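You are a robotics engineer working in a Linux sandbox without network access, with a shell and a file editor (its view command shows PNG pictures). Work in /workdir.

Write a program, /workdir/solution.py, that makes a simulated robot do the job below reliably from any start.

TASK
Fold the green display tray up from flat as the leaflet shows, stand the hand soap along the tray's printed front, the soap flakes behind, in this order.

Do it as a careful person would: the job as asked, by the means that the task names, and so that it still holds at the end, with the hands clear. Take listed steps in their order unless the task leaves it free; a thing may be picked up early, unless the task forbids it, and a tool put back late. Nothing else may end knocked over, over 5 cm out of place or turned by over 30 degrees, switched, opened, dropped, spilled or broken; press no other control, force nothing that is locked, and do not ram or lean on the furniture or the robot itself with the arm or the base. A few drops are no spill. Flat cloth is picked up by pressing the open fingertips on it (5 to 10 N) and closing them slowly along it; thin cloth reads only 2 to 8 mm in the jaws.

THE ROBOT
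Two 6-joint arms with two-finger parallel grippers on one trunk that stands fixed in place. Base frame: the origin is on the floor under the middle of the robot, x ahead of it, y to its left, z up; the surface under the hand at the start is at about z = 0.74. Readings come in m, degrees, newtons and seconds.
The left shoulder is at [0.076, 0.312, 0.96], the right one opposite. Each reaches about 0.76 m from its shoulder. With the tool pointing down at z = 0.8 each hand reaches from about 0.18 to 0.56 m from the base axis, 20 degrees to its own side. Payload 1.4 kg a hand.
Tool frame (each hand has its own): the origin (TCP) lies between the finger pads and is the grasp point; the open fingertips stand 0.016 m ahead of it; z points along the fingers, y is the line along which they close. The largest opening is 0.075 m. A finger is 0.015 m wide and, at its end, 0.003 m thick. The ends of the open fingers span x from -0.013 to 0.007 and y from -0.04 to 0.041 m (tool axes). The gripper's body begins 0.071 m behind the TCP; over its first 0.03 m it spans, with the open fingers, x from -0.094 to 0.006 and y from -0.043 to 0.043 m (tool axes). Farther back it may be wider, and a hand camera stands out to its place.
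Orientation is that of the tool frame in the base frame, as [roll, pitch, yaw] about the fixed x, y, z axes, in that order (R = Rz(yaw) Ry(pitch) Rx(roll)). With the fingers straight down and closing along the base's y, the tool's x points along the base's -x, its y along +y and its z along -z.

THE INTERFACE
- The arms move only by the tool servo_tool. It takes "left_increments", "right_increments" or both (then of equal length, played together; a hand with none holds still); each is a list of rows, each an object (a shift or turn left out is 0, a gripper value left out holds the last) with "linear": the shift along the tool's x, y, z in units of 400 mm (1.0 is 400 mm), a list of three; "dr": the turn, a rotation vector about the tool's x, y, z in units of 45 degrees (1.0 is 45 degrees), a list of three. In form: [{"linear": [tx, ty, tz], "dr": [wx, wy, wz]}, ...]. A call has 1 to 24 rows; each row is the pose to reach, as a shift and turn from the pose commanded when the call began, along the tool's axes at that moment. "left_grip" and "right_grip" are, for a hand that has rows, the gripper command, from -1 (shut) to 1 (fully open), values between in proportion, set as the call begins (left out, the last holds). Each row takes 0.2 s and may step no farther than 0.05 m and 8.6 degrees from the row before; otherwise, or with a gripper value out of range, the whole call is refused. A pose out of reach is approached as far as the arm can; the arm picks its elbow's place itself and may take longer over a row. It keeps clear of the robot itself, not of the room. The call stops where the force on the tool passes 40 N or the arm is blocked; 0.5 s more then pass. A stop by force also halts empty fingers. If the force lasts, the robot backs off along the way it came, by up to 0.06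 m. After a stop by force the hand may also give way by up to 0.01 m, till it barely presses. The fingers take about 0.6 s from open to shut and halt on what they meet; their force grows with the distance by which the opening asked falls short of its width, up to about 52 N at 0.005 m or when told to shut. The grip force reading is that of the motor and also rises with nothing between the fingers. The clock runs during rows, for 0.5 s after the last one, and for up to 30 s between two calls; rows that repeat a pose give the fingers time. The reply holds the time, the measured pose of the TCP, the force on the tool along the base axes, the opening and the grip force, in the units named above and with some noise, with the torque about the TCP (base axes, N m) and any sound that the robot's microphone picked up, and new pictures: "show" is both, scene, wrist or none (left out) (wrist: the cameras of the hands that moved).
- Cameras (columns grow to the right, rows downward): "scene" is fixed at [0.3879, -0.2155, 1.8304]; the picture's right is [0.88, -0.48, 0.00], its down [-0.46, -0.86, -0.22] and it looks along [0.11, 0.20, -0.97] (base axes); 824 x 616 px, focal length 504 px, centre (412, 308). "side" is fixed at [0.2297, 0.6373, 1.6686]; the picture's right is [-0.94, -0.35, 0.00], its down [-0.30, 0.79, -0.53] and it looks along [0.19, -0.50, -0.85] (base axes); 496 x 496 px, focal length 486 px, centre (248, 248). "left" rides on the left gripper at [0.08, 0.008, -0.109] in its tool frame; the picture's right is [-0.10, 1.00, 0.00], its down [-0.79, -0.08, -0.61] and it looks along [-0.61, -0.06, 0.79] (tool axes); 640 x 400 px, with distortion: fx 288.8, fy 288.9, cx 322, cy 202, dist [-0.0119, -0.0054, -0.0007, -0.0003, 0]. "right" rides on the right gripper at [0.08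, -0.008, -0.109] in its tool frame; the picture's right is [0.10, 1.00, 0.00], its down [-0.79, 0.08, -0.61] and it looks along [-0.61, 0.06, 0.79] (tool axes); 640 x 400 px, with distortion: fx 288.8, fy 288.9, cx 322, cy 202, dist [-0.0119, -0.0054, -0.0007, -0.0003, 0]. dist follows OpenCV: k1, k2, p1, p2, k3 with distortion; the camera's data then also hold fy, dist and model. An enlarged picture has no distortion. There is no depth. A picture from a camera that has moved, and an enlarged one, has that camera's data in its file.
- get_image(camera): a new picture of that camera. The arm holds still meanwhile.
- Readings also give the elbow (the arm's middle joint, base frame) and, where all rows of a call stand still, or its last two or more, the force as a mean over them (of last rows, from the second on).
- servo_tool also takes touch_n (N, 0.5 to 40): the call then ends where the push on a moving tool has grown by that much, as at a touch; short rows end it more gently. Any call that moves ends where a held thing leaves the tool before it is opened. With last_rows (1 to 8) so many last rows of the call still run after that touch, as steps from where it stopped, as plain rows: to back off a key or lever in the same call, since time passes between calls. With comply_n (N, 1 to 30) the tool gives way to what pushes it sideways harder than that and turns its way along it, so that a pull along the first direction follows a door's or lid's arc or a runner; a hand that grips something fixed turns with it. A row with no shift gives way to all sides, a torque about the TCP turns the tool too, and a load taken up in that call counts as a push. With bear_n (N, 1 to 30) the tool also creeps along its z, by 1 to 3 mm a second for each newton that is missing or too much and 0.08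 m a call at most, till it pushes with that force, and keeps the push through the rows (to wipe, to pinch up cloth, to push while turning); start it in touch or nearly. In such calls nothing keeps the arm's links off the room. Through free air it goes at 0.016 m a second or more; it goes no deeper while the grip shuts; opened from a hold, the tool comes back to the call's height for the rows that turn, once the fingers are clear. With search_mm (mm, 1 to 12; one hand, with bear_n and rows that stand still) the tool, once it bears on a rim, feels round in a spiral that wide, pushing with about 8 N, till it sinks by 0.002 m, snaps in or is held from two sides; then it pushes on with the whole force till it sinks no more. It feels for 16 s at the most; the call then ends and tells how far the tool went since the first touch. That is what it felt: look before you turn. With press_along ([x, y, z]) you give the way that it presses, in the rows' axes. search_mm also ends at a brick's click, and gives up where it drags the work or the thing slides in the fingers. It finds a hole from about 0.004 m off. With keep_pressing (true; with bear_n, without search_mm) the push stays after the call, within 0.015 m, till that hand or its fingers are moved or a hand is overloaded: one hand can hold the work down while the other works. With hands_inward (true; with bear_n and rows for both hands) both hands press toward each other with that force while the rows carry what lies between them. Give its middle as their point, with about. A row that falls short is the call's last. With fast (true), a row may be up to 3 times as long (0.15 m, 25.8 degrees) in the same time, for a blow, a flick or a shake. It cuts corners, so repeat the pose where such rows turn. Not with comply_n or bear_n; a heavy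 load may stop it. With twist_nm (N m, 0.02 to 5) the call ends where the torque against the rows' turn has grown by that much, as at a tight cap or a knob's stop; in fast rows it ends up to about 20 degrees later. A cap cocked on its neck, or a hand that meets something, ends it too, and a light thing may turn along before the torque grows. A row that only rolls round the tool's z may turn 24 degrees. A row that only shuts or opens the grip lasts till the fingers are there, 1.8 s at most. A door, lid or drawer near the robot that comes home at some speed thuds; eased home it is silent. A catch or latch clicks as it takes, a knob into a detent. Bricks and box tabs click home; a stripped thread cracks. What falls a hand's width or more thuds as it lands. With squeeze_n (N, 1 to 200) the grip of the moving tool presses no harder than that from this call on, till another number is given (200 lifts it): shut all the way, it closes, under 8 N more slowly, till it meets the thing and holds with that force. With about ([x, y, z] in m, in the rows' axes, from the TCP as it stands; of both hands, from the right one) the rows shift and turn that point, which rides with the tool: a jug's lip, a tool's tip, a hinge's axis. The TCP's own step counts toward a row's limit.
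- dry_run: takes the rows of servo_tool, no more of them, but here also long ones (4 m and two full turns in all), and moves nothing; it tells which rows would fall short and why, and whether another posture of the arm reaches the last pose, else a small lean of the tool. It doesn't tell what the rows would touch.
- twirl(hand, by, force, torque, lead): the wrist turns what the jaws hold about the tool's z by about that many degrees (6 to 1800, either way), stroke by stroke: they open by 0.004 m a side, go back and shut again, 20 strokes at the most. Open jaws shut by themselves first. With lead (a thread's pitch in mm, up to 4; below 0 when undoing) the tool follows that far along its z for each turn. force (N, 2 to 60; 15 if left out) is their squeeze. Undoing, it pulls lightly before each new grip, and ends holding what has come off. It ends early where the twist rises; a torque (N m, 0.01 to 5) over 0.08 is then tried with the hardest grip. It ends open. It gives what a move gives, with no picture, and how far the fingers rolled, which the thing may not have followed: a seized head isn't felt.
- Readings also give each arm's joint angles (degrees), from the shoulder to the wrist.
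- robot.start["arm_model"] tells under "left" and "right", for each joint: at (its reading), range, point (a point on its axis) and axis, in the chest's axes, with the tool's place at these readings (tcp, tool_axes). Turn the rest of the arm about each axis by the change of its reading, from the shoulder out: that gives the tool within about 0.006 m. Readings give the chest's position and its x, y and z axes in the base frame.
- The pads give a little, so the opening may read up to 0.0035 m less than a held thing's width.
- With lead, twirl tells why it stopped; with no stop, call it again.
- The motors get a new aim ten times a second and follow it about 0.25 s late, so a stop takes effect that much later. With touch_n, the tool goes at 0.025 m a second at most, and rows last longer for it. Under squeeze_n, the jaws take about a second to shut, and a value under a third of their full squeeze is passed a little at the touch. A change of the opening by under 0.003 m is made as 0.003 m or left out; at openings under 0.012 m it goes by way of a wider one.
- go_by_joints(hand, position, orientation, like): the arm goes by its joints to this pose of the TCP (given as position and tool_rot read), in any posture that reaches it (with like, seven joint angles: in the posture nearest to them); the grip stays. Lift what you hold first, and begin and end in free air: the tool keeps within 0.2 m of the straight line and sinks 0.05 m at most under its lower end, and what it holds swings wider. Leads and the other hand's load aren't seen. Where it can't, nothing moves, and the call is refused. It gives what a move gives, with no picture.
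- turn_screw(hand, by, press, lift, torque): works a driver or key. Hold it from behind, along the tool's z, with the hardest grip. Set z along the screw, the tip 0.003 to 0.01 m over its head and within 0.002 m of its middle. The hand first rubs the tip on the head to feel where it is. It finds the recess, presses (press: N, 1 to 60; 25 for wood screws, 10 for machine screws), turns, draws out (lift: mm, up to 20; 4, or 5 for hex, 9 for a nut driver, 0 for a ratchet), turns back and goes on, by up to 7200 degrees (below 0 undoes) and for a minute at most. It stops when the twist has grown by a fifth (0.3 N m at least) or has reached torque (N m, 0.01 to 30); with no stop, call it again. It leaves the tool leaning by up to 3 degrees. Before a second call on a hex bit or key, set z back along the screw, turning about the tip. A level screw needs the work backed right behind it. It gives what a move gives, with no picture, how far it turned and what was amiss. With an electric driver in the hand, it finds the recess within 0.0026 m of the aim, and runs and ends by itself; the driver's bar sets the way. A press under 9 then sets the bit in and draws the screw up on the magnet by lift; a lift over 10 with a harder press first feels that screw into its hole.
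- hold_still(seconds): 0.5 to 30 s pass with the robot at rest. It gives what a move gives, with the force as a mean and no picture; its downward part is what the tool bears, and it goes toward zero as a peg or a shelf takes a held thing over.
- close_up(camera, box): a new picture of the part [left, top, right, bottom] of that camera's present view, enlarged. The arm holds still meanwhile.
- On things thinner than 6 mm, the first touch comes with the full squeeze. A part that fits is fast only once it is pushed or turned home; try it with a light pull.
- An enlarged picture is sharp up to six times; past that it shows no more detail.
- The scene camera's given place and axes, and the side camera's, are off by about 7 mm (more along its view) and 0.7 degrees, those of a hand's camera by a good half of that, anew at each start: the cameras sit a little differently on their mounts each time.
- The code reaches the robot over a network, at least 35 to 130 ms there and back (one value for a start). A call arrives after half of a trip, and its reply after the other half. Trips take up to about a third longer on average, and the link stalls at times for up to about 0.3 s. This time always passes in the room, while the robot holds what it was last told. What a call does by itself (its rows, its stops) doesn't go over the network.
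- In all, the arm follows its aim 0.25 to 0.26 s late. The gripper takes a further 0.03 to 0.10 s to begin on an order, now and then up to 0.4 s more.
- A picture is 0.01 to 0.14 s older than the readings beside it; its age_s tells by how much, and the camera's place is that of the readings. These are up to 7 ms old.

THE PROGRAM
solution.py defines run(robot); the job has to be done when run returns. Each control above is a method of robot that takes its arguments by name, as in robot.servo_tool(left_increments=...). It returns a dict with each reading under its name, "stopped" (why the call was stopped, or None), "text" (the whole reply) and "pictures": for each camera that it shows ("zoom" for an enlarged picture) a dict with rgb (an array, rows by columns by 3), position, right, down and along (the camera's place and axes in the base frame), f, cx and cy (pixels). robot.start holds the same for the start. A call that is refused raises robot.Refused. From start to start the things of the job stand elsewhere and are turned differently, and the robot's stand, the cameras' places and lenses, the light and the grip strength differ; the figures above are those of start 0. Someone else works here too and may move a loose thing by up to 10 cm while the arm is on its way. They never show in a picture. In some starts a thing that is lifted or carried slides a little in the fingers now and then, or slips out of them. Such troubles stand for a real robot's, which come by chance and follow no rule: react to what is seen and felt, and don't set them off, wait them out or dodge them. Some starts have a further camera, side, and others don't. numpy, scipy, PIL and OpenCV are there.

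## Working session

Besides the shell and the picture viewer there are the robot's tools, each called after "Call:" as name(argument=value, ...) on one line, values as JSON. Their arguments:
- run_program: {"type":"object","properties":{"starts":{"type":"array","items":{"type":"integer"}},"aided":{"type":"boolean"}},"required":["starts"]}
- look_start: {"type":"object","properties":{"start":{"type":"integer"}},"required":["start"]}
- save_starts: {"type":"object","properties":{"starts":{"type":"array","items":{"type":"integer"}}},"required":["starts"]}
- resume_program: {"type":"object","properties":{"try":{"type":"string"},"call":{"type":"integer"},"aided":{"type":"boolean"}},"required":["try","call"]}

Start 0 reads:
time_s: 0.0
left_position: [0.3218, 0.5315, 0.9529]
left_tool_rot: [179.0, 0.2, -179.3]
left_contact_force: [-0.5, -0.2, -1.0]
left_torque: [0.01, -0.01, 0.0]
left_grip_width: 0.075
left_gripper_force: 0.1
left_joint angles: [-36.9, 24.3, 0.0, 81.1, 73.9, 90.7, -36.2]
left_elbow: [0.1631, 0.3769, 1.2011]
right_position: [0.3185, -0.0948, 0.9734]
right_tool_rot: [-180.0, 0.1, -179.3]
right_contact_force: [0.1, 0.7, 0.5]
right_torque: [0.0, 0.0, 0.02]
right_grip_width: 0.075
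right_gripper_force: 0.1
right_joint angles: [34.2, 20.7, 0.0, 81.5, 77.7, 90.0, 33.5]
right_elbow: [0.154, -0.2361, 1.207]
chest position: [0.0, 0.0001, 0.9601]
chest axes: [[1.0, -0.0004, 0.0], [0.0004, 1.0, 0.0], [0.0, 0.0, 1.0]]
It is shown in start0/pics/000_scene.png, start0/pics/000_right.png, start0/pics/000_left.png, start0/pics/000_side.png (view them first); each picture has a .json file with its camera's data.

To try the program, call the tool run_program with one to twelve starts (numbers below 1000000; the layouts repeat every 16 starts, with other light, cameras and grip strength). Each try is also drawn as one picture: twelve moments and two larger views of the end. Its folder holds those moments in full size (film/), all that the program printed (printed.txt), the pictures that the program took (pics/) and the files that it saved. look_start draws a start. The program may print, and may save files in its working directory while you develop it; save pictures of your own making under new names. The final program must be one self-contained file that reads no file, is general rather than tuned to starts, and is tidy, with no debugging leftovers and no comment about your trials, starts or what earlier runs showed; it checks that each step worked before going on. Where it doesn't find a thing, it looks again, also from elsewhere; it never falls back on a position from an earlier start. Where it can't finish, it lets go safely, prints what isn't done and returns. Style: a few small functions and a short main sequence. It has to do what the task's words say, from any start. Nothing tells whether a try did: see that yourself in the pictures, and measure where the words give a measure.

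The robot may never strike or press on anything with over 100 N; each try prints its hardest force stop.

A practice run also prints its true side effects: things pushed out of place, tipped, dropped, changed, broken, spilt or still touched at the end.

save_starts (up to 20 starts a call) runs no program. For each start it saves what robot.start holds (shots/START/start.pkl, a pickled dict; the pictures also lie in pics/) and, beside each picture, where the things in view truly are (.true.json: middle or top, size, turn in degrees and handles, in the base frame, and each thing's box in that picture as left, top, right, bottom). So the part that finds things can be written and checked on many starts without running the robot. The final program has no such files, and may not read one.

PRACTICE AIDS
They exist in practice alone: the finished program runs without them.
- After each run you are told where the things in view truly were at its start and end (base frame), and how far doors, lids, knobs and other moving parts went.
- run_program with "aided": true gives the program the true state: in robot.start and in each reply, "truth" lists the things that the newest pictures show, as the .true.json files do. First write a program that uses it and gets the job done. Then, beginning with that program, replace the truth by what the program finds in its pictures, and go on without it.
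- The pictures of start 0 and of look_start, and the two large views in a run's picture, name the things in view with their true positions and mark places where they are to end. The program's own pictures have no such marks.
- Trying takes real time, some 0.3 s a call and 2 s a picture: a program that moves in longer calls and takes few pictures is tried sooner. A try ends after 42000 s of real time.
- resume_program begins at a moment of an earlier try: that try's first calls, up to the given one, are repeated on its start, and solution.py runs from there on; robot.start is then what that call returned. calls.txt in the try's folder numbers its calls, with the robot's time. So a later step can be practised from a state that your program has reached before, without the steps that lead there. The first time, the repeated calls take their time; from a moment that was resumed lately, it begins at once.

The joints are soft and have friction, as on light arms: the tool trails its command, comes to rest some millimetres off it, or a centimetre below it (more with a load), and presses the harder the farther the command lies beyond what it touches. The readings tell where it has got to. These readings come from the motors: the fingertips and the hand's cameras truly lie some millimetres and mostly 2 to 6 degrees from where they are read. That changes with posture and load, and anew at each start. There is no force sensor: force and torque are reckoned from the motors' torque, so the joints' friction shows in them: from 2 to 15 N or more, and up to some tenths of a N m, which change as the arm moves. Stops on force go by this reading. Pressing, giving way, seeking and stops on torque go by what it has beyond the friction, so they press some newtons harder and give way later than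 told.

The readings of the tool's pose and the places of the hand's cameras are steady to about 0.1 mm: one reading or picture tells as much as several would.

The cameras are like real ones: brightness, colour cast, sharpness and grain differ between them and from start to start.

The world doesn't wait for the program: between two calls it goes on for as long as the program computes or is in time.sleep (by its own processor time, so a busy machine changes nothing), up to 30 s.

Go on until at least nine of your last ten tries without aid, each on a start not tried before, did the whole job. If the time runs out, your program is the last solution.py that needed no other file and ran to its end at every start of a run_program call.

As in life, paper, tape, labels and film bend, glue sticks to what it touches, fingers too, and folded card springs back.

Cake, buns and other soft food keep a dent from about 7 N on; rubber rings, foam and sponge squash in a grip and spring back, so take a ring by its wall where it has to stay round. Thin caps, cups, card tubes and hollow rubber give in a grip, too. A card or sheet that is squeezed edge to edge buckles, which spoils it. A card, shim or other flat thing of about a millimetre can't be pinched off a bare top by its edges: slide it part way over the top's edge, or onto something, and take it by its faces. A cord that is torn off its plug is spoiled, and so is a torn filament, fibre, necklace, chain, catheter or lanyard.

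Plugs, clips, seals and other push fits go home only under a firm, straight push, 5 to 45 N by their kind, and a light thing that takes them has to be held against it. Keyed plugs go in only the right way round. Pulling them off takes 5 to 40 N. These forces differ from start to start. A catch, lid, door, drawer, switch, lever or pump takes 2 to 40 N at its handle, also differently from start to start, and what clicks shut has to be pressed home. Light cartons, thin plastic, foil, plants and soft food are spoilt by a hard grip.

```bash
cd /workdir; ls -laR . | head -50; for f in start0/pics/*.json; do echo $f; cat $f; echo; done; nproc; free -g; python3 -V
```

```text
.:
total 16
drwxr-xr-x  4 agent agent 4096 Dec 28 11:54 .
drwxr-xr-x 22 root  root  4096 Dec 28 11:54 ..
drwxr-xr-x  2 agent agent 4096 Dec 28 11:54 pics
drwxr-xr-x  3 agent agent 4096 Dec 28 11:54 start0

./pics:
total 8
drwxr-xr-x 2 agent agent 4096 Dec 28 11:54 .
drwxr-xr-x 4 agent agent 4096 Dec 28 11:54 ..

./start0:
total 12
drwxr-xr-x 3 agent agent 4096 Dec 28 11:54 .
drwxr-xr-x 4 agent agent 4096 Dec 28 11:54 ..
drwxr-xr-x 2 agent agent 4096 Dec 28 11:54 pics

./start0/pics:
total 1840
drwxr-xr-x 2 agent agent   4096 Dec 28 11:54 .
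drwxr-xr-x 3 agent agent   4096 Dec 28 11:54 ..
-rw-r--r-- 1 agent agent    280 Jan  1  1970 000_left.json
-rw-r--r-- 1 agent agent 374610 Jan  1  1970 000_left.png
-rw-r--r-- 1 agent agent    280 Jan  1  1970 000_right.json
-rw-r--r-- 1 agent agent 366327 Jan  1  1970 000_right.png
-rw-r--r-- 1 agent agent    198 Jan  1  1970 000_scene.json
-rw-r--r-- 1 agent agent 711191 Jan  1  1970 000_scene.png
-rw-r--r-- 1 agent agent    196 Jan  1  1970 000_side.json
-rw-r--r-- 1 agent agent 399087 Jan  1  1970 000_side.png
start0/pics/000_left.json
{"position": [0.2412, 0.5368, 1.0623], "right": [0.0852, 0.9962, 0.0162], "down": [0.7867, -0.0773, 0.6125], "along": [0.6115, -0.0394, -0.7903], "f": 288.8, "cx": 322.0, "cy": 202.0, "fy": 288.9, "dist": [-0.0119, -0.0054, -0.0007, -0.0003, 0], "model": "radial", "age_s": 0.034}
start0/pics/000_right.json
{"position": [0.2386, -0.1032, 1.083], "right": [-0.1099, 0.9939, -0.0005], "down": [0.7858, 0.0872, 0.6123], "along": [0.6086, 0.0669, -0.7907], "f": 288.8, "cx": 322.0, "cy": 202.0, "fy": 288.9, "dist": [-0.0119, -0.0054, -0.0007, -0.0003, 0], "model": "radial", "age_s": 0.026}
start0/pics/000_scene.json
{"position": [0.3879, -0.2155, 1.8304], "right": [0.8789, -0.4769, 0.0], "down": [-0.4648, -0.8566, -0.2239], "along": [0.1068, 0.1968, -0.9746], "f": 503.5, "cx": 412.0, "cy": 308.0, "age_s": 0.09}
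start0/pics/000_side.json
{"position": [0.2297, 0.6373, 1.6686], "right": [-0.9351, -0.3544, 0.0], "down": [-0.3, 0.7917, -0.5322], "along": [0.1886, -0.4976, -0.8466], "f": 486.4, "cx": 248.0, "cy": 248.0, "age_s": 0.091}
2
               total        used        free      shared  buff/cache   available
Mem:               3           0           3           0           0           3
Swap:              0           0           0
Python 3.13.15
```

View /workdir/start0/pics/000_scene.png

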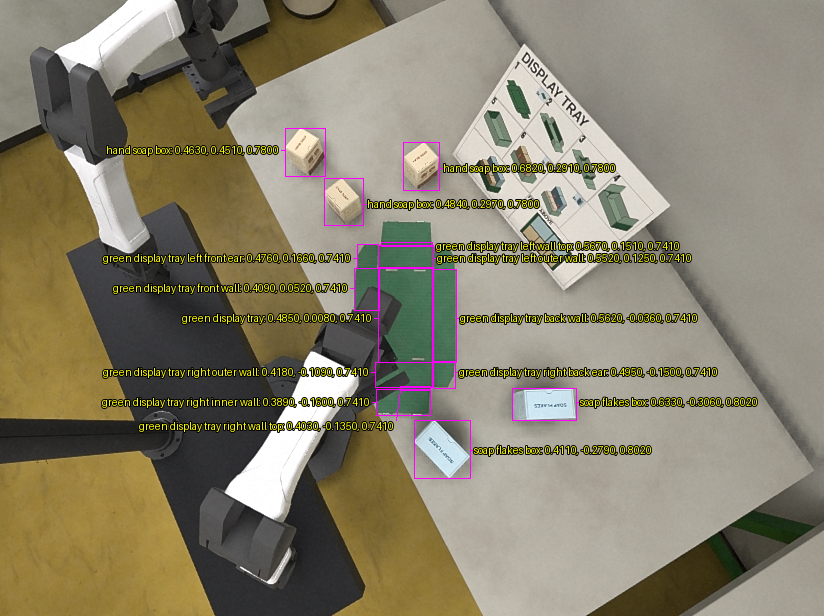

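View /workdir/start0/pics/000_right.png

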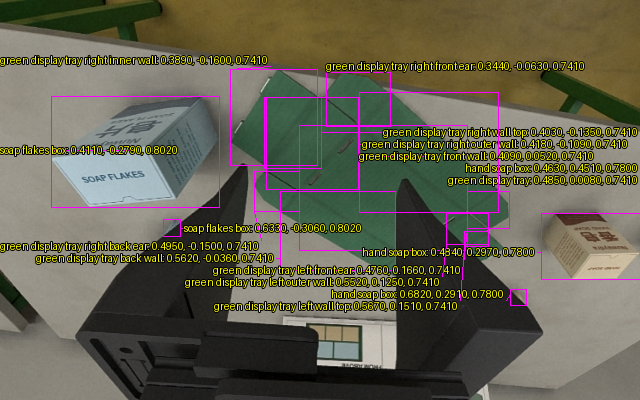

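View /workdir/start0/pics/000_left.png

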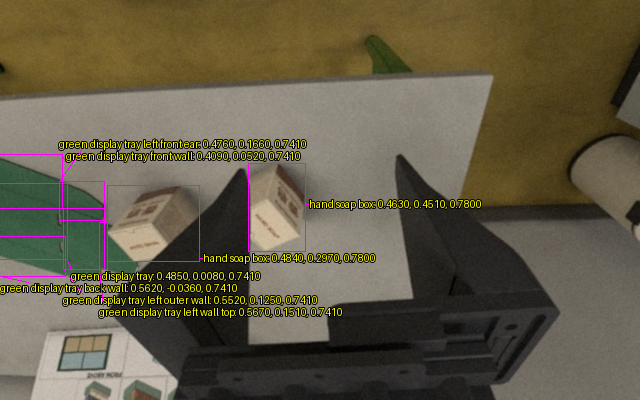

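View /workdir/start0/pics/000_side.png

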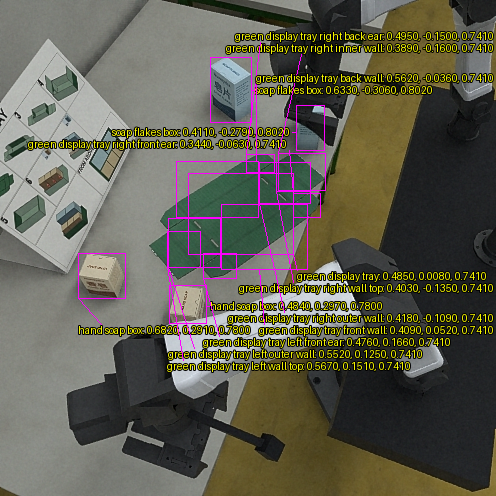

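Call:
save_starts(starts=[0,1,2,3,4,5,6,7,8,9,10,11,12,13,14,15])

```text
shots/0: start.pkl, pics/000_scene.true.json, pics/000_right.true.json, pics/000_left.true.json, pics/000_side.true.json
shots/1: start.pkl, pics/000_scene.true.json, pics/000_right.true.json, pics/000_left.true.json, pics/000_side.true.json
shots/2: start.pkl, pics/000_scene.true.json, pics/000_right.true.json, pics/000_left.true.json, pics/000_side.true.json
shots/3: start.pkl, pics/000_scene.true.json, pics/000_right.true.json, pics/000_left.true.json, pics/000_side.true.json
shots/4: start.pkl, pics/000_scene.true.json, pics/000_right.true.json, pics/000_left.true.json, pics/000_side.true.json
shots/5: start.pkl, pics/000_scene.true.json, pics/000_right.true.json, pics/000_left.true.json, pics/000_side.true.json
shots/6: start.pkl, pics/000_scene.true.json, pics/000_right.true.json, pics/000_left.true.json, pics/000_side.true.json
shots/7: start.pkl, pics/000_scene.true.json, pics/000_right.true.json, pics/000_left.true.json, pics/000_side.true.json
shots/8: start.pkl, pics/000_scene.true.json, pics/000_right.true.json, pics/000_left.true.json, pics/000_side.true.json
shots/9: start.pkl, pics/000_scene.true.json, pics/000_right.true.json, pics/000_left.true.json, pics/000_side.true.json
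shots/10: start.pkl, pics/000_scene.true.json, pics/000_right.true.json, pics/000_left.true.json, pics/000_side.true.json
shots/11: start.pkl, pics/000_scene.true.json, pics/000_right.true.json, pics/000_left.true.json, pics/000_side.true.json
shots/12: start.pkl, pics/000_scene.true.json, pics/000_right.true.json, pics/000_left.true.json, pics/000_side.true.json
shots/13: start.pkl, pics/000_scene.true.json, pics/000_right.true.json, pics/000_left.true.json, pics/000_side.true.json
shots/14: start.pkl, pics/000_scene.true.json, pics/000_right.true.json, pics/000_left.true.json, pics/000_side.true.json
shots/15: start.pkl, pics/000_scene.true.json, pics/000_right.true.json, pics/000_left.true.json, pics/000_side.true.json
```

```bash
cd /workdir; ls -R shots/0; cat shots/0/pics/000_scene.true.json; python3 -c "
import pickle
d=pickle.load(open('shots/0/start.pkl','rb'))
for k,v in d.items():
    if k!='pictures': print(k,v)
print({k:{a:(b if a!='rgb' else b.shape) for a,b in v.items()} for k,v in d['pictures'].items()})
"; pip list 2>/dev/null
```

```text
shots/0:
pics
start.pkl

shots/0/pics:
000_left.json
000_left.png
000_left.true.json
000_right.json
000_right.png
000_right.true.json
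000_scene.json
000_scene.png
000_scene.true.json
000_side.json
000_side.png
000_side.true.json
{"time_s": 0.0, "things": [{"name": "green display tray", "centre": [0.485, 0.008, 0.741], "size": [0.216, 0.123, 0.003], "yaw": -120.0, "tilt": 0, "foot_top_z": [0.74, 0.743], "box": [378, 267, 433, 362]}, {"name": "hand soap box", "centre": [0.682, 0.291, 0.78], "size": [0.062, 0.052, 0.08], "yaw": 11.0, "tilt": 0, "foot_top_z": [0.74, 0.82], "box": [403, 142, 439, 190]}, {"name": "hand soap box", "centre": [0.484, 0.297, 0.78], "size": [0.062, 0.052, 0.08], "yaw": -78.0, "tilt": 0, "foot_top_z": [0.74, 0.82], "box": [324, 178, 363, 225]}, {"name": "hand soap box", "centre": [0.463, 0.451, 0.78], "size": [0.062, 0.052, 0.08], "yaw": 28.0, "tilt": 0, "foot_top_z": [0.74, 0.82], "box": [285, 128, 325, 176]}, {"name": "soap flakes box", "centre": [0.411, -0.279, 0.802], "size": [0.094, 0.056, 0.125], "yaw": 106.0, "tilt": 0, "foot_top_z": [0.74, 0.865], "box": [414, 420, 470, 478]}, {"name": "soap flakes box", "centre": [0.633, -0.306, 0.802], "size": [0.094, 0.056, 0.125], "yaw": 153.0, "tilt": 0, "foot_top_z": [0.74, 0.865], "box": [512, 388, 576, 420]}, {"name": "green display tray right front ear", "centre": [0.344, -0.063, 0.741], "handles": [[0.337, -0.085, 0.741]], "moves": "turns", "axis": [-0.87, 0.5, 0.0], "pivot": [0.356, -0.039, 0.741], "now": 0.0, "shut_open": [90.0, 0.0]}, {"name": "green display tray right wall top", "centre": [0.403, -0.135, 0.741], "moves": "turns", "axis": [-0.87, 0.5, 0.0], "pivot": [0.405, -0.132, 0.741], "now": 0.0, "shut_open": [90.0, 0.0], "box": [400, 386, 430, 390]}, {"name": "green display tray right inner wall", "centre": [0.389, -0.16, 0.741], "handles": [[0.38, -0.176, 0.741]], "moves": "turns", "axis": [-0.87, 0.5, 0.0], "pivot": [0.402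, -0.138, 0.741], "now": 0.0, "shut_open": [90.0, 0.0], "box": [376, 389, 430, 415]}, {"name": "green display tray right outer wall", "centre": [0.418, -0.109, 0.741], "moves": "turns", "axis": [-0.87, 0.5, 0.0], "pivot": [0.432, -0.086, 0.741], "now": 0.0, "shut_open": [90.0, 0.0], "box": [375, 362, 432, 387]}, {"name": "green display tray front wall", "centre": [0.409, 0.052, 0.741], "moves": "turns", "axis": [0.5, 0.87, 0.0], "pivot": [0.432, 0.039, 0.741], "now": 0.0, "shut_open": [90.0, 0.0], "box": [354, 268, 379, 310]}, {"name": "green display tray right back ear", "centre": [0.495, -0.15, 0.741], "handles": [[0.481, -0.167, 0.741]], "moves": "turns", "axis": [-0.87, 0.5, 0.0], "pivot": [0.51, -0.127, 0.741], "now": 0.0, "shut_open": [90.0, 0.0], "box": [433, 361, 455, 388]}, {"name": "green display tray back wall", "centre": [0.562, -0.036, 0.741], "moves": "turns", "axis": [-0.5, -0.87, 0.0], "pivot": [0.539, -0.022, 0.741], "now": 0.0, "shut_open": [90.0, 0.0], "box": [432, 269, 456, 362]}, {"name": "green display tray left front ear", "centre": [0.476, 0.166, 0.741], "handles": [[0.49, 0.183, 0.741]], "moves": "turns", "axis": [0.87, -0.5, 0.0], "pivot": [0.46, 0.143, 0.741], "now": 0.0, "shut_open": [90.0, 0.0], "box": [357, 244, 378, 268]}, {"name": "green display tray left outer wall", "centre": [0.552, 0.125, 0.741], "moves": "turns", "axis": [0.87, -0.5, 0.0], "pivot": [0.539, 0.102, 0.741], "now": 0.0, "shut_open": [90.0, 0.0], "box": [378, 245, 433, 268]}, {"name": "green display tray left wall top", "centre": [0.567, 0.151, 0.741], "moves": "turns", "axis": [0.87, -0.5, 0.0], "pivot": [0.565, 0.148, 0.741], "now": 0.0, "shut_open": [90.0, 0.0], "box": [381, 242, 432, 246]}]}stopped None
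text time_s: 0.0
left_position: [0.3218, 0.5315, 0.9529]
left_tool_rot: [179.0, 0.2, -179.3]
left_contact_force: [-0.5, -0.2, -1.0]
left_torque: [0.01, -0.01, 0.0]
left_grip_width: 0.075
left_gripper_force: 0.1
left_joint angles: [-36.9, 24.3, 0.0, 81.1, 73.9, 90.7, -36.2]
left_elbow: [0.1631, 0.3769, 1.2011]
right_position: [0.3185, -0.0948, 0.9734]
right_tool_rot: [-180.0, 0.1, -179.3]
right_contact_force: [0.1, 0.7, 0.5]
right_torque: [0.0, 0.0, 0.02]
right_grip_width: 0.075
right_gripper_force: 0.1
right_joint angles: [34.2, 20.7, 0.0, 81.5, 77.7, 90.0, 33.5]
right_elbow: [0.154, -0.2361, 1.207]
chest position: [0.0, 0.0001, 0.9601]
chest axes: [[1.0, -0.0004, 0.0], [0.0004, 1.0, 0.0], [0.0, 0.0, 1.0]]
time_s 0.0
left_position [0.3218, 0.5315, 0.9529]
left_tool_rot [179.0, 0.2, -179.3]
left_contact_force [-0.5, -0.2, -1.0]
left_torque [0.01, -0.01, 0.0]
left_grip_width 0.075
left_gripper_force 0.1
left_joint angles [-36.9, 24.3, 0.0, 81.1, 73.9, 90.7, -36.2]
left_elbow [0.1631, 0.3769, 1.2011]
right_position [0.3185, -0.0948, 0.9734]
right_tool_rot [-180.0, 0.1, -179.3]
right_contact_force [0.1, 0.7, 0.5]
right_torque [0.0, 0.0, 0.02]
right_grip_width 0.075
right_gripper_force 0.1
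right_joint angles [34.2, 20.7, 0.0, 81.5, 77.7, 90.0, 33.5]
right_elbow [0.154, -0.2361, 1.207]
chest position [0.0, 0.0001, 0.9601]
chest axes [[1.0, -0.0004, 0.0], [0.0004, 1.0, 0.0], [0.0, 0.0, 1.0]]
arm_model {'left': {'at': [-36.95, 24.31, 0.0, 81.1, 73.86, 90.7, -36.21], 'range': [[-148.0, 173.0], [-88.0, 118.0], [0.0, 0.0], [2.0, 175.0], [-88.0, 88.0], [2.0, 178.0], [-118.0, 118.0]], 'point': [[0.06, 0.3, -0.0409], [0.076, 0.312, 0.0], [0.076, 0.312, 0.0], [0.1629, 0.3773, 0.2406], [0.3644, 0.5289, 0.2333], [0.3967, 0.5532, 0.1598], [0.3652, 0.5301, 0.124]], 'axis': [[0.0, 0.0, -1.0], [-0.6011, 0.7992, 0.0], [0.0, 0.0, 0.0], [-0.6011, 0.7992, 0.0], [-0.6011, 0.7992, 0.0], [0.7991, 0.601, 0.0126], [-0.0028, -0.0173, 0.9998]], 'slides': [False, False, False, False, False, False, False], 'tcp': [0.3216, 0.5318, -0.0071], 'tool_axes': [[-0.9999, -0.0129, -0.003], [-0.0129, 0.9998, 0.0173], [0.0028, 0.0173, -0.9998]]}, 'right': {'at': [34.22, 20.69, 0.0, 81.54, 77.68, 90.01, 33.47], 'range': [[-148.0, 173.0], [-88.0, 118.0], [0.0, 0.0], [2.0, 175.0], [-88.0, 88.0], [2.0, 178.0], [-118.0, 118.0]], 'point': [[0.06, -0.3, -0.0409], [0.0765, -0.2887, 0.0], [0.0765, -0.2887, 0.0], [0.1536, -0.2363, 0.247], [0.3622, -0.0945, 0.2537], [0.3949, -0.0722, 0.1798], [0.3623, -0.0944, 0.1444]], 'axis': [[0.0, 0.0, 1.0], [-0.5623, 0.8269, 0.0], [0.0, 0.0, 0.0], [-0.5623, 0.8269, 0.0], [-0.5623, 0.8269, 0.0], [-0.8269, -0.5623, -0.0016], [0.0014, 0.0008, -1.0]], 'slides': [False, False, False, False, False, False, False], 'tcp': [0.3185, -0.0949, 0.0133], 'tool_axes': [[-0.9999, -0.013, -0.0014], [-0.013, 0.9999, 0.0008], [0.0014, 0.0008, -1.0]]}}
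{'scene': {'position': array([ 0.3879, -0.2155,  1.8304]), 'right': array([ 0.8789, -0.4769,  0.    ]), 'down': array([-0.4648, -0.8566, -0.2239]), 'along': array([ 0.1068,  0.1968, -0.9746]), 'f': 503.5, 'cx': 412.0, 'cy': 308.0, 'age_s': 0.09, 'rgb': (616, 824, 3)}, 'right': {'position': array([ 0.2386, -0.1032,  1.083 ]), 'right': array([-1.099e-01,  9.939e-01, -5.000e-04]), 'down': array([0.7858, 0.0872, 0.6123]), 'along': array([ 0.6086,  0.0669, -0.7907]), 'f': 288.8, 'cx': 322.0, 'cy': 202.0, 'fy': 288.9, 'dist': array([-0.0119, -0.0054, -0.0007, -0.0003,  0.    ]), 'model': 'radial', 'age_s': 0.026, 'rgb': (400, 640, 3)}, 'left': {'position': array([0.2412, 0.5368, 1.0623]), 'right': array([0.0852, 0.9962, 0.0162]), 'down': array([ 0.7867, -0.0773,  0.6125]), 'along': array([ 0.6115, -0.0394, -0.7903]), 'f': 288.8, 'cx': 322.0, 'cy': 202.0, 'fy': 288.9, 'dist': array([-0.0119, -0.0054, -0.0007, -0.0003,  0.    ]), 'model': 'radial', 'age_s': 0.034, 'rgb': (400, 640, 3)}, 'side': {'position': array([0.2297, 0.6373, 1.6686]), 'right': array([-0.9351, -0.3544,  0.    ]), 'down': array([-0.3   ,  0.7917, -0.5322]), 'along': array([ 0.1886, -0.4976, -0.8466]), 'f': 486.4, 'cx': 248.0, 'cy': 248.0, 'age_s': 0.091, 'rgb': (496, 496, 3)}}
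```

View /workdir/shots/0/pics/000_scene.png

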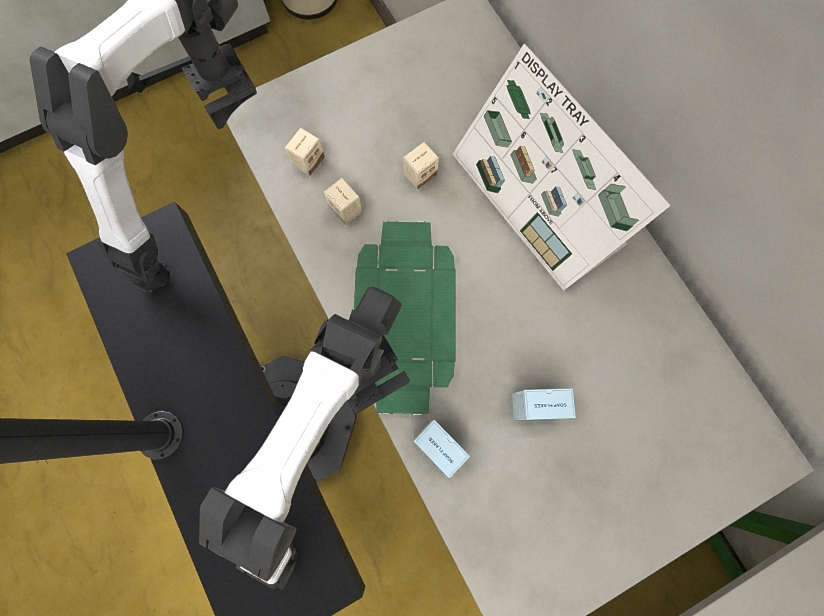

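```bash
cd /workdir; mkdir -p dev v; cat > dev/mont.py <<'E'
import sys,cv2,numpy as np
def mont(files,out,cols=2,scale=1.0,labels=None):
    ims=[cv2.imread(f) if isinstance(f,str) else f for f in files]
    ims=[cv2.resize(i,None,fx=scale,fy=scale,interpolation=cv2.INTER_AREA if scale<1 else cv2.INTER_CUBIC) for i in ims]
    h=max(i.shape[0] for i in ims); w=max(i.shape[1] for i in ims)
    rows=(len(ims)+cols-1)//cols
    M=np.zeros((rows*h,cols*w,3),np.uint8)
    for k,i in enumerate(ims):
        r,c=divmod(k,cols); M[r*h:r*h+i.shape[0],c*w:c*w+i.shape[1]]=i
        t=labels[k] if labels else (files[k].split('/')[-1] if isinstance(files[k],str) else str(k))
        cv2.putText(M,t,(c*w+4,r*h+16),0,0.5,(0,0,255),2)
    cv2.imwrite(out,M)
if __name__=='__main__':
    mont(sys.argv[4:],sys.argv[1],int(sys.argv[2]),float(sys.argv[3]))
E
python3 -c "
import sys; sys.path.insert(0,'dev')
from mont import mont
mont([f'shots/{i}/pics/000_scene.png' for i in range(8)],'v/a.png',3,0.75,[str(i) for i in range(8)])
mont([f'shots/{i}/pics/000_scene.png' for i in range(8,16)],'v/b.png',3,0.75,[str(i) for i in range(8,16)])
import json,pickle,glob
for i in range(16):
    T={}
    d=pickle.load(open(f'shots/{i}/start.pkl','rb'))
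    print(i,d['left_position'],d['right_position'],d['chest position'],d['pictures']['scene']['position'],d['pictures']['scene']['f'],d['pictures']['scene']['rgb'].shape, d['arm_model']['left']['point'][0])
    for t in json.load(open(f'shots/{i}/pics/000_scene.true.json'))['things']:
        if 'size' in t: print('   ',t['name'],t['centre'],t['size'],t['yaw'])
"
```

```text
0 [0.3218, 0.5315, 0.9529] [0.3185, -0.0948, 0.9734] [0.0, 0.0001, 0.9601] [ 0.3879 -0.2155  1.8304] 503.5 (616, 824, 3) [0.06, 0.3, -0.0409]
    green display tray [0.485, 0.008, 0.741] [0.216, 0.123, 0.003] -120.0
    hand soap box [0.682, 0.291, 0.78] [0.062, 0.052, 0.08] 11.0
    hand soap box [0.484, 0.297, 0.78] [0.062, 0.052, 0.08] -78.0
    hand soap box [0.463, 0.451, 0.78] [0.062, 0.052, 0.08] 28.0
    soap flakes box [0.411, -0.279, 0.802] [0.094, 0.056, 0.125] 106.0
    soap flakes box [0.633, -0.306, 0.802] [0.094, 0.056, 0.125] 153.0
1 [0.3348, 0.2118, 0.9819] [0.2672, -0.05, 0.9837] [0.0, 0.0001, 0.96] [-0.0402  0.0806  2.1035] 846.2 (616, 824, 3) [0.06, 0.3, -0.0409]
    green display tray [0.293, 0.048, 0.741] [0.216, 0.123, 0.003] -138.0
    hand soap box [0.245, 0.416, 0.78] [0.062, 0.052, 0.08] -104.0
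    hand soap box [0.329, 0.279, 0.78] [0.062, 0.052, 0.08] -4.0
    hand soap box [0.534, 0.371, 0.78] [0.062, 0.052, 0.08] 176.0
    soap flakes box [0.224, -0.219, 0.802] [0.094, 0.056, 0.125] -6.0
    soap flakes box [0.421, -0.243, 0.802] [0.094, 0.056, 0.125] -35.0
2 [0.3636, 0.4648, 0.9527] [0.3323, -0.2117, 0.9508] [-0.0, -0.0001, 0.9599] [-0.101  -0.09    2.2184] 846.2 (616, 824, 3) [0.06, 0.3, -0.0409]
    green display tray [0.398, -0.09, 0.741] [0.216, 0.123, 0.003] -134.0
    hand soap box [0.374, 0.274, 0.78] [0.062, 0.052, 0.08] -84.0
    hand soap box [0.575, 0.324, 0.78] [0.062, 0.052, 0.08] 49.0
    hand soap box [0.267, 0.352, 0.78] [0.062, 0.052, 0.08] -133.0
    soap flakes box [0.313, -0.49, 0.802] [0.094, 0.056, 0.125] 79.0
    soap flakes box [0.432, -0.392, 0.802] [0.094, 0.056, 0.125] -40.0
3 [0.3204, 0.0843, 0.9518] [0.2753, -0.5717, 0.9531] [0.0001, 0.0, 0.9599] [ 0.2453 -0.0331  1.8627] 643.7 (616, 824, 3) [0.06, 0.3, -0.0409]
    green display tray [0.453, -0.136, 0.741] [0.216, 0.123, 0.003] 52.0
    hand soap box [0.331, 0.129, 0.78] [0.062, 0.052, 0.08] -178.0
    hand soap box [0.495, 0.319, 0.78] [0.062, 0.052, 0.08] -72.0
    hand soap box [0.412, 0.243, 0.78] [0.062, 0.052, 0.08] -175.0
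    soap flakes box [0.554, -0.442, 0.802] [0.094, 0.056, 0.125] -125.0
    soap flakes box [0.334, -0.47, 0.802] [0.094, 0.056, 0.125] 17.0
4 [0.2519, 0.1064, 1.0136] [0.2785, -0.1832, 1.0096] [-0.0002, 0.0, 0.9599] [ 0.564  -0.1235  1.7946] 640.8 (616, 824, 3) [0.06, 0.3, -0.0409]
    green display tray [0.468, 0.003, 0.741] [0.216, 0.123, 0.003] -97.0
    hand soap box [0.301, 0.236, 0.78] [0.062, 0.052, 0.08] 67.0
    hand soap box [0.482, 0.288, 0.78] [0.062, 0.052, 0.08] 35.0
    hand soap box [0.284, 0.132, 0.78] [0.062, 0.052, 0.08] 69.0
    soap flakes box [0.365, -0.47, 0.802] [0.094, 0.056, 0.125] -25.0
    soap flakes box [0.481, -0.441, 0.802] [0.094, 0.056, 0.125] -108.0
5 [0.2342, 0.491, 1.0053] [0.268, -0.0474, 0.9508] [-0.0001, 0.0, 0.96] [0.1574 0.086  1.7626] 650.6 (616, 824, 3) [0.06, 0.3, -0.0409]
    green display tray [0.484, 0.096, 0.741] [0.216, 0.123, 0.003] -95.0
    hand soap box [0.556, 0.49, 0.78] [0.062, 0.052, 0.08] -2.0
    hand soap box [0.672, 0.389, 0.78] [0.062, 0.052, 0.08] 81.0
    hand soap box [0.625, 0.278, 0.78] [0.062, 0.052, 0.08] 4.0
    soap flakes box [0.449, -0.255, 0.802] [0.094, 0.056, 0.125] -98.0
    soap flakes box [0.698, -0.195, 0.802] [0.094, 0.056, 0.125] 97.0
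6 [0.3103, 0.1161, 0.9803] [0.3038, -0.1339, 0.9512] [0.0001, -0.0001, 0.96] [0.0946 0.1727 1.8109] 728.4 (616, 824, 3) [0.06, 0.3, -0.0409]
    green display tray [0.416, 0.005, 0.741] [0.216, 0.123, 0.003] 102.0
    hand soap box [0.399, 0.408, 0.78] [0.062, 0.052, 0.08] -163.0
    hand soap box [0.348, 0.308, 0.78] [0.062, 0.052, 0.08] -81.0
    hand soap box [0.601, 0.106, 0.78] [0.062, 0.052, 0.08] 93.0
    soap flakes box [0.311, -0.308, 0.802] [0.094, 0.056, 0.125] -142.0
    soap flakes box [0.439, -0.339, 0.802] [0.094, 0.056, 0.125] 2.0
7 [0.2588, 0.0812, 1.0137] [0.341, -0.2474, 1.0019] [0.0002, 0.0, 0.9599] [ 0.1683 -0.0215  1.7706] 846.2 (616, 824, 3) [0.06, 0.3, -0.0409]
    green display tray [0.408, -0.085, 0.741] [0.216, 0.123, 0.003] 93.0
    hand soap box [0.293, 0.231, 0.78] [0.062, 0.052, 0.08] 80.0
    hand soap box [0.393, 0.282, 0.78] [0.062, 0.052, 0.08] 0.0
    hand soap box [0.54, 0.243, 0.78] [0.062, 0.052, 0.08] 36.0
    soap flakes box [0.334, -0.37, 0.802] [0.094, 0.056, 0.125] 8.0
    soap flakes box [0.553, -0.313, 0.802] [0.094, 0.056, 0.125] -80.0
8 [0.3615, 0.16, 0.9528] [0.3099, -0.5422, 0.951] [-0.0002, -0.0001, 0.9599] [ 0.1604 -0.0269  1.8256] 664.5 (616, 824, 3) [0.06, 0.3, -0.0409]
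    green display tray [0.489, -0.07, 0.741] [0.216, 0.123, 0.003] 89.0
    hand soap box [0.328, 0.37, 0.78] [0.062, 0.052, 0.08] -32.0
    hand soap box [0.494, 0.279, 0.78] [0.062, 0.052, 0.08] -84.0
    hand soap box [0.339, 0.166, 0.78] [0.062, 0.052, 0.08] -36.0
    soap flakes box [0.318, -0.257, 0.802] [0.094, 0.056, 0.125] 5.0
    soap flakes box [0.495, -0.41, 0.802] [0.094, 0.056, 0.125] -109.0
9 [0.3005, 0.553, 0.9523] [0.2764, -0.4382, 0.979] [0.0002, 0.0, 0.96] [ 0.0282 -0.0144  1.7933] 803.3 (616, 824, 3) [0.06, 0.3, -0.0409]
    green display tray [0.363, 0.035, 0.741] [0.216, 0.123, 0.003] -83.0
    hand soap box [0.301, 0.449, 0.78] [0.062, 0.052, 0.08] 45.0
    hand soap box [0.436, 0.372, 0.78] [0.062, 0.052, 0.08] 161.0
    hand soap box [0.543, 0.295, 0.78] [0.062, 0.052, 0.08] -22.0
    soap flakes box [0.421, -0.271, 0.802] [0.094, 0.056, 0.125] 110.0
    soap flakes box [0.526, -0.168, 0.802] [0.094, 0.056, 0.125] -174.0
10 [0.2309, 0.4958, 1.0018] [0.3619, -0.4736, 0.9498] [0.0001, 0.0001, 0.9598] [0.4054 0.0167 1.8633] 612.7 (616, 824, 3) [0.06, 0.3, -0.0409]
    green display tray [0.355, 0.002, 0.741] [0.216, 0.123, 0.003] 105.0
    hand soap box [0.447, 0.439, 0.78] [0.062, 0.052, 0.08] -80.0
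    hand soap box [0.263, 0.311, 0.78] [0.062, 0.052, 0.08] 17.0
    hand soap box [0.411, 0.234, 0.78] [0.062, 0.052, 0.08] 113.0
    soap flakes box [0.563, -0.036, 0.802] [0.094, 0.056, 0.125] 62.0
    soap flakes box [0.333, -0.319, 0.802] [0.094, 0.056, 0.125] -144.0
11 [0.2865, 0.4292, 0.9481] [0.3584, -0.2558, 0.9512] [0.0002, -0.0, 0.9599] [0.152  0.0772 1.8598] 632.8 (616, 824, 3) [0.06, 0.3, -0.0409]
    green display tray [0.447, -0.097, 0.741] [0.216, 0.123, 0.003] 72.0
    hand soap box [0.422, 0.413, 0.78] [0.062, 0.052, 0.08] -158.0
    hand soap box [0.537, 0.287, 0.78] [0.062, 0.052, 0.08] 42.0
    hand soap box [0.636, 0.243, 0.78] [0.062, 0.052, 0.08] 170.0
    soap flakes box [0.344, -0.389, 0.802] [0.094, 0.056, 0.125] -139.0
    soap flakes box [0.486, -0.369, 0.802] [0.094, 0.056, 0.125] 128.0
12 [0.2945, 0.4062, 0.9877] [0.2611, -0.5831, 0.9527] [-0.0001, 0.0, 0.9601] [ 0.5022 -0.0261  1.8825] 599.7 (616, 824, 3) [0.06, 0.3, -0.0409]
    green display tray [0.451, -0.103, 0.741] [0.216, 0.123, 0.003] 107.0
    hand soap box [0.424, 0.277, 0.78] [0.062, 0.052, 0.08] -45.0
    hand soap box [0.553, 0.211, 0.78] [0.062, 0.052, 0.08] 27.0
    hand soap box [0.559, 0.118, 0.78] [0.062, 0.052, 0.08] -78.0
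    soap flakes box [0.478, -0.506, 0.802] [0.094, 0.056, 0.125] -36.0
    soap flakes box [0.543, -0.374, 0.802] [0.094, 0.056, 0.125] -57.0
13 [0.2419, 0.4859, 1.0088] [0.3146, -0.1043, 0.9513] [0.0001, -0.0002, 0.96] [0.3063 0.1142 1.8642] 517.2 (616, 824, 3) [0.06, 0.3, -0.0409]
    green display tray [0.462, 0.059, 0.741] [0.216, 0.123, 0.003] -24.0
    hand soap box [0.632, 0.325, 0.78] [0.062, 0.052, 0.08] 54.0
    hand soap box [0.399, 0.346, 0.78] [0.062, 0.052, 0.08] -80.0
    hand soap box [0.516, 0.289, 0.78] [0.062, 0.052, 0.08] -154.0
    soap flakes box [0.387, -0.252, 0.802] [0.094, 0.056, 0.125] 140.0
    soap flakes box [0.71, -0.388, 0.802] [0.094, 0.056, 0.125] 78.0
14 [0.3092, 0.1259, 0.9515] [0.3061, -0.1256, 0.9515] [0.0, 0.0001, 0.96] [ 0.231  -0.1594  1.7589] 782.7 (616, 824, 3) [0.06, 0.3, -0.0409]
    green display tray [0.359, 0.011, 0.741] [0.216, 0.123, 0.003] -83.0
    hand soap box [0.284, 0.316, 0.78] [0.062, 0.052, 0.08] 111.0
    hand soap box [0.41, 0.311, 0.78] [0.062, 0.052, 0.08] 145.0
    hand soap box [0.567, 0.06, 0.78] [0.062, 0.052, 0.08] -123.0
    soap flakes box [0.417, -0.349, 0.802] [0.094, 0.056, 0.125] 19.0
    soap flakes box [0.512, -0.206, 0.802] [0.094, 0.056, 0.125] -102.0
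15 [0.2903, 0.1664, 1.0021] [0.2644, -0.0685, 0.9767] [0.0001, -0.0001, 0.96] [ 0.3033 -0.1376  1.803 ] 610.3 (616, 824, 3) [0.06, 0.3, -0.0409]
    green display tray [0.507, 0.066, 0.741] [0.216, 0.123, 0.003] -83.0
    hand soap box [0.41, 0.359, 0.78] [0.062, 0.052, 0.08] -51.0
    hand soap box [0.72, 0.382, 0.78] [0.062, 0.052, 0.08] 63.0
    hand soap box [0.563, 0.344, 0.78] [0.062, 0.052, 0.08] -78.0
    soap flakes box [0.4, -0.234, 0.802] [0.094, 0.056, 0.125] 6.0
    soap flakes box [0.571, -0.243, 0.802] [0.094, 0.056, 0.125] 60.0
```

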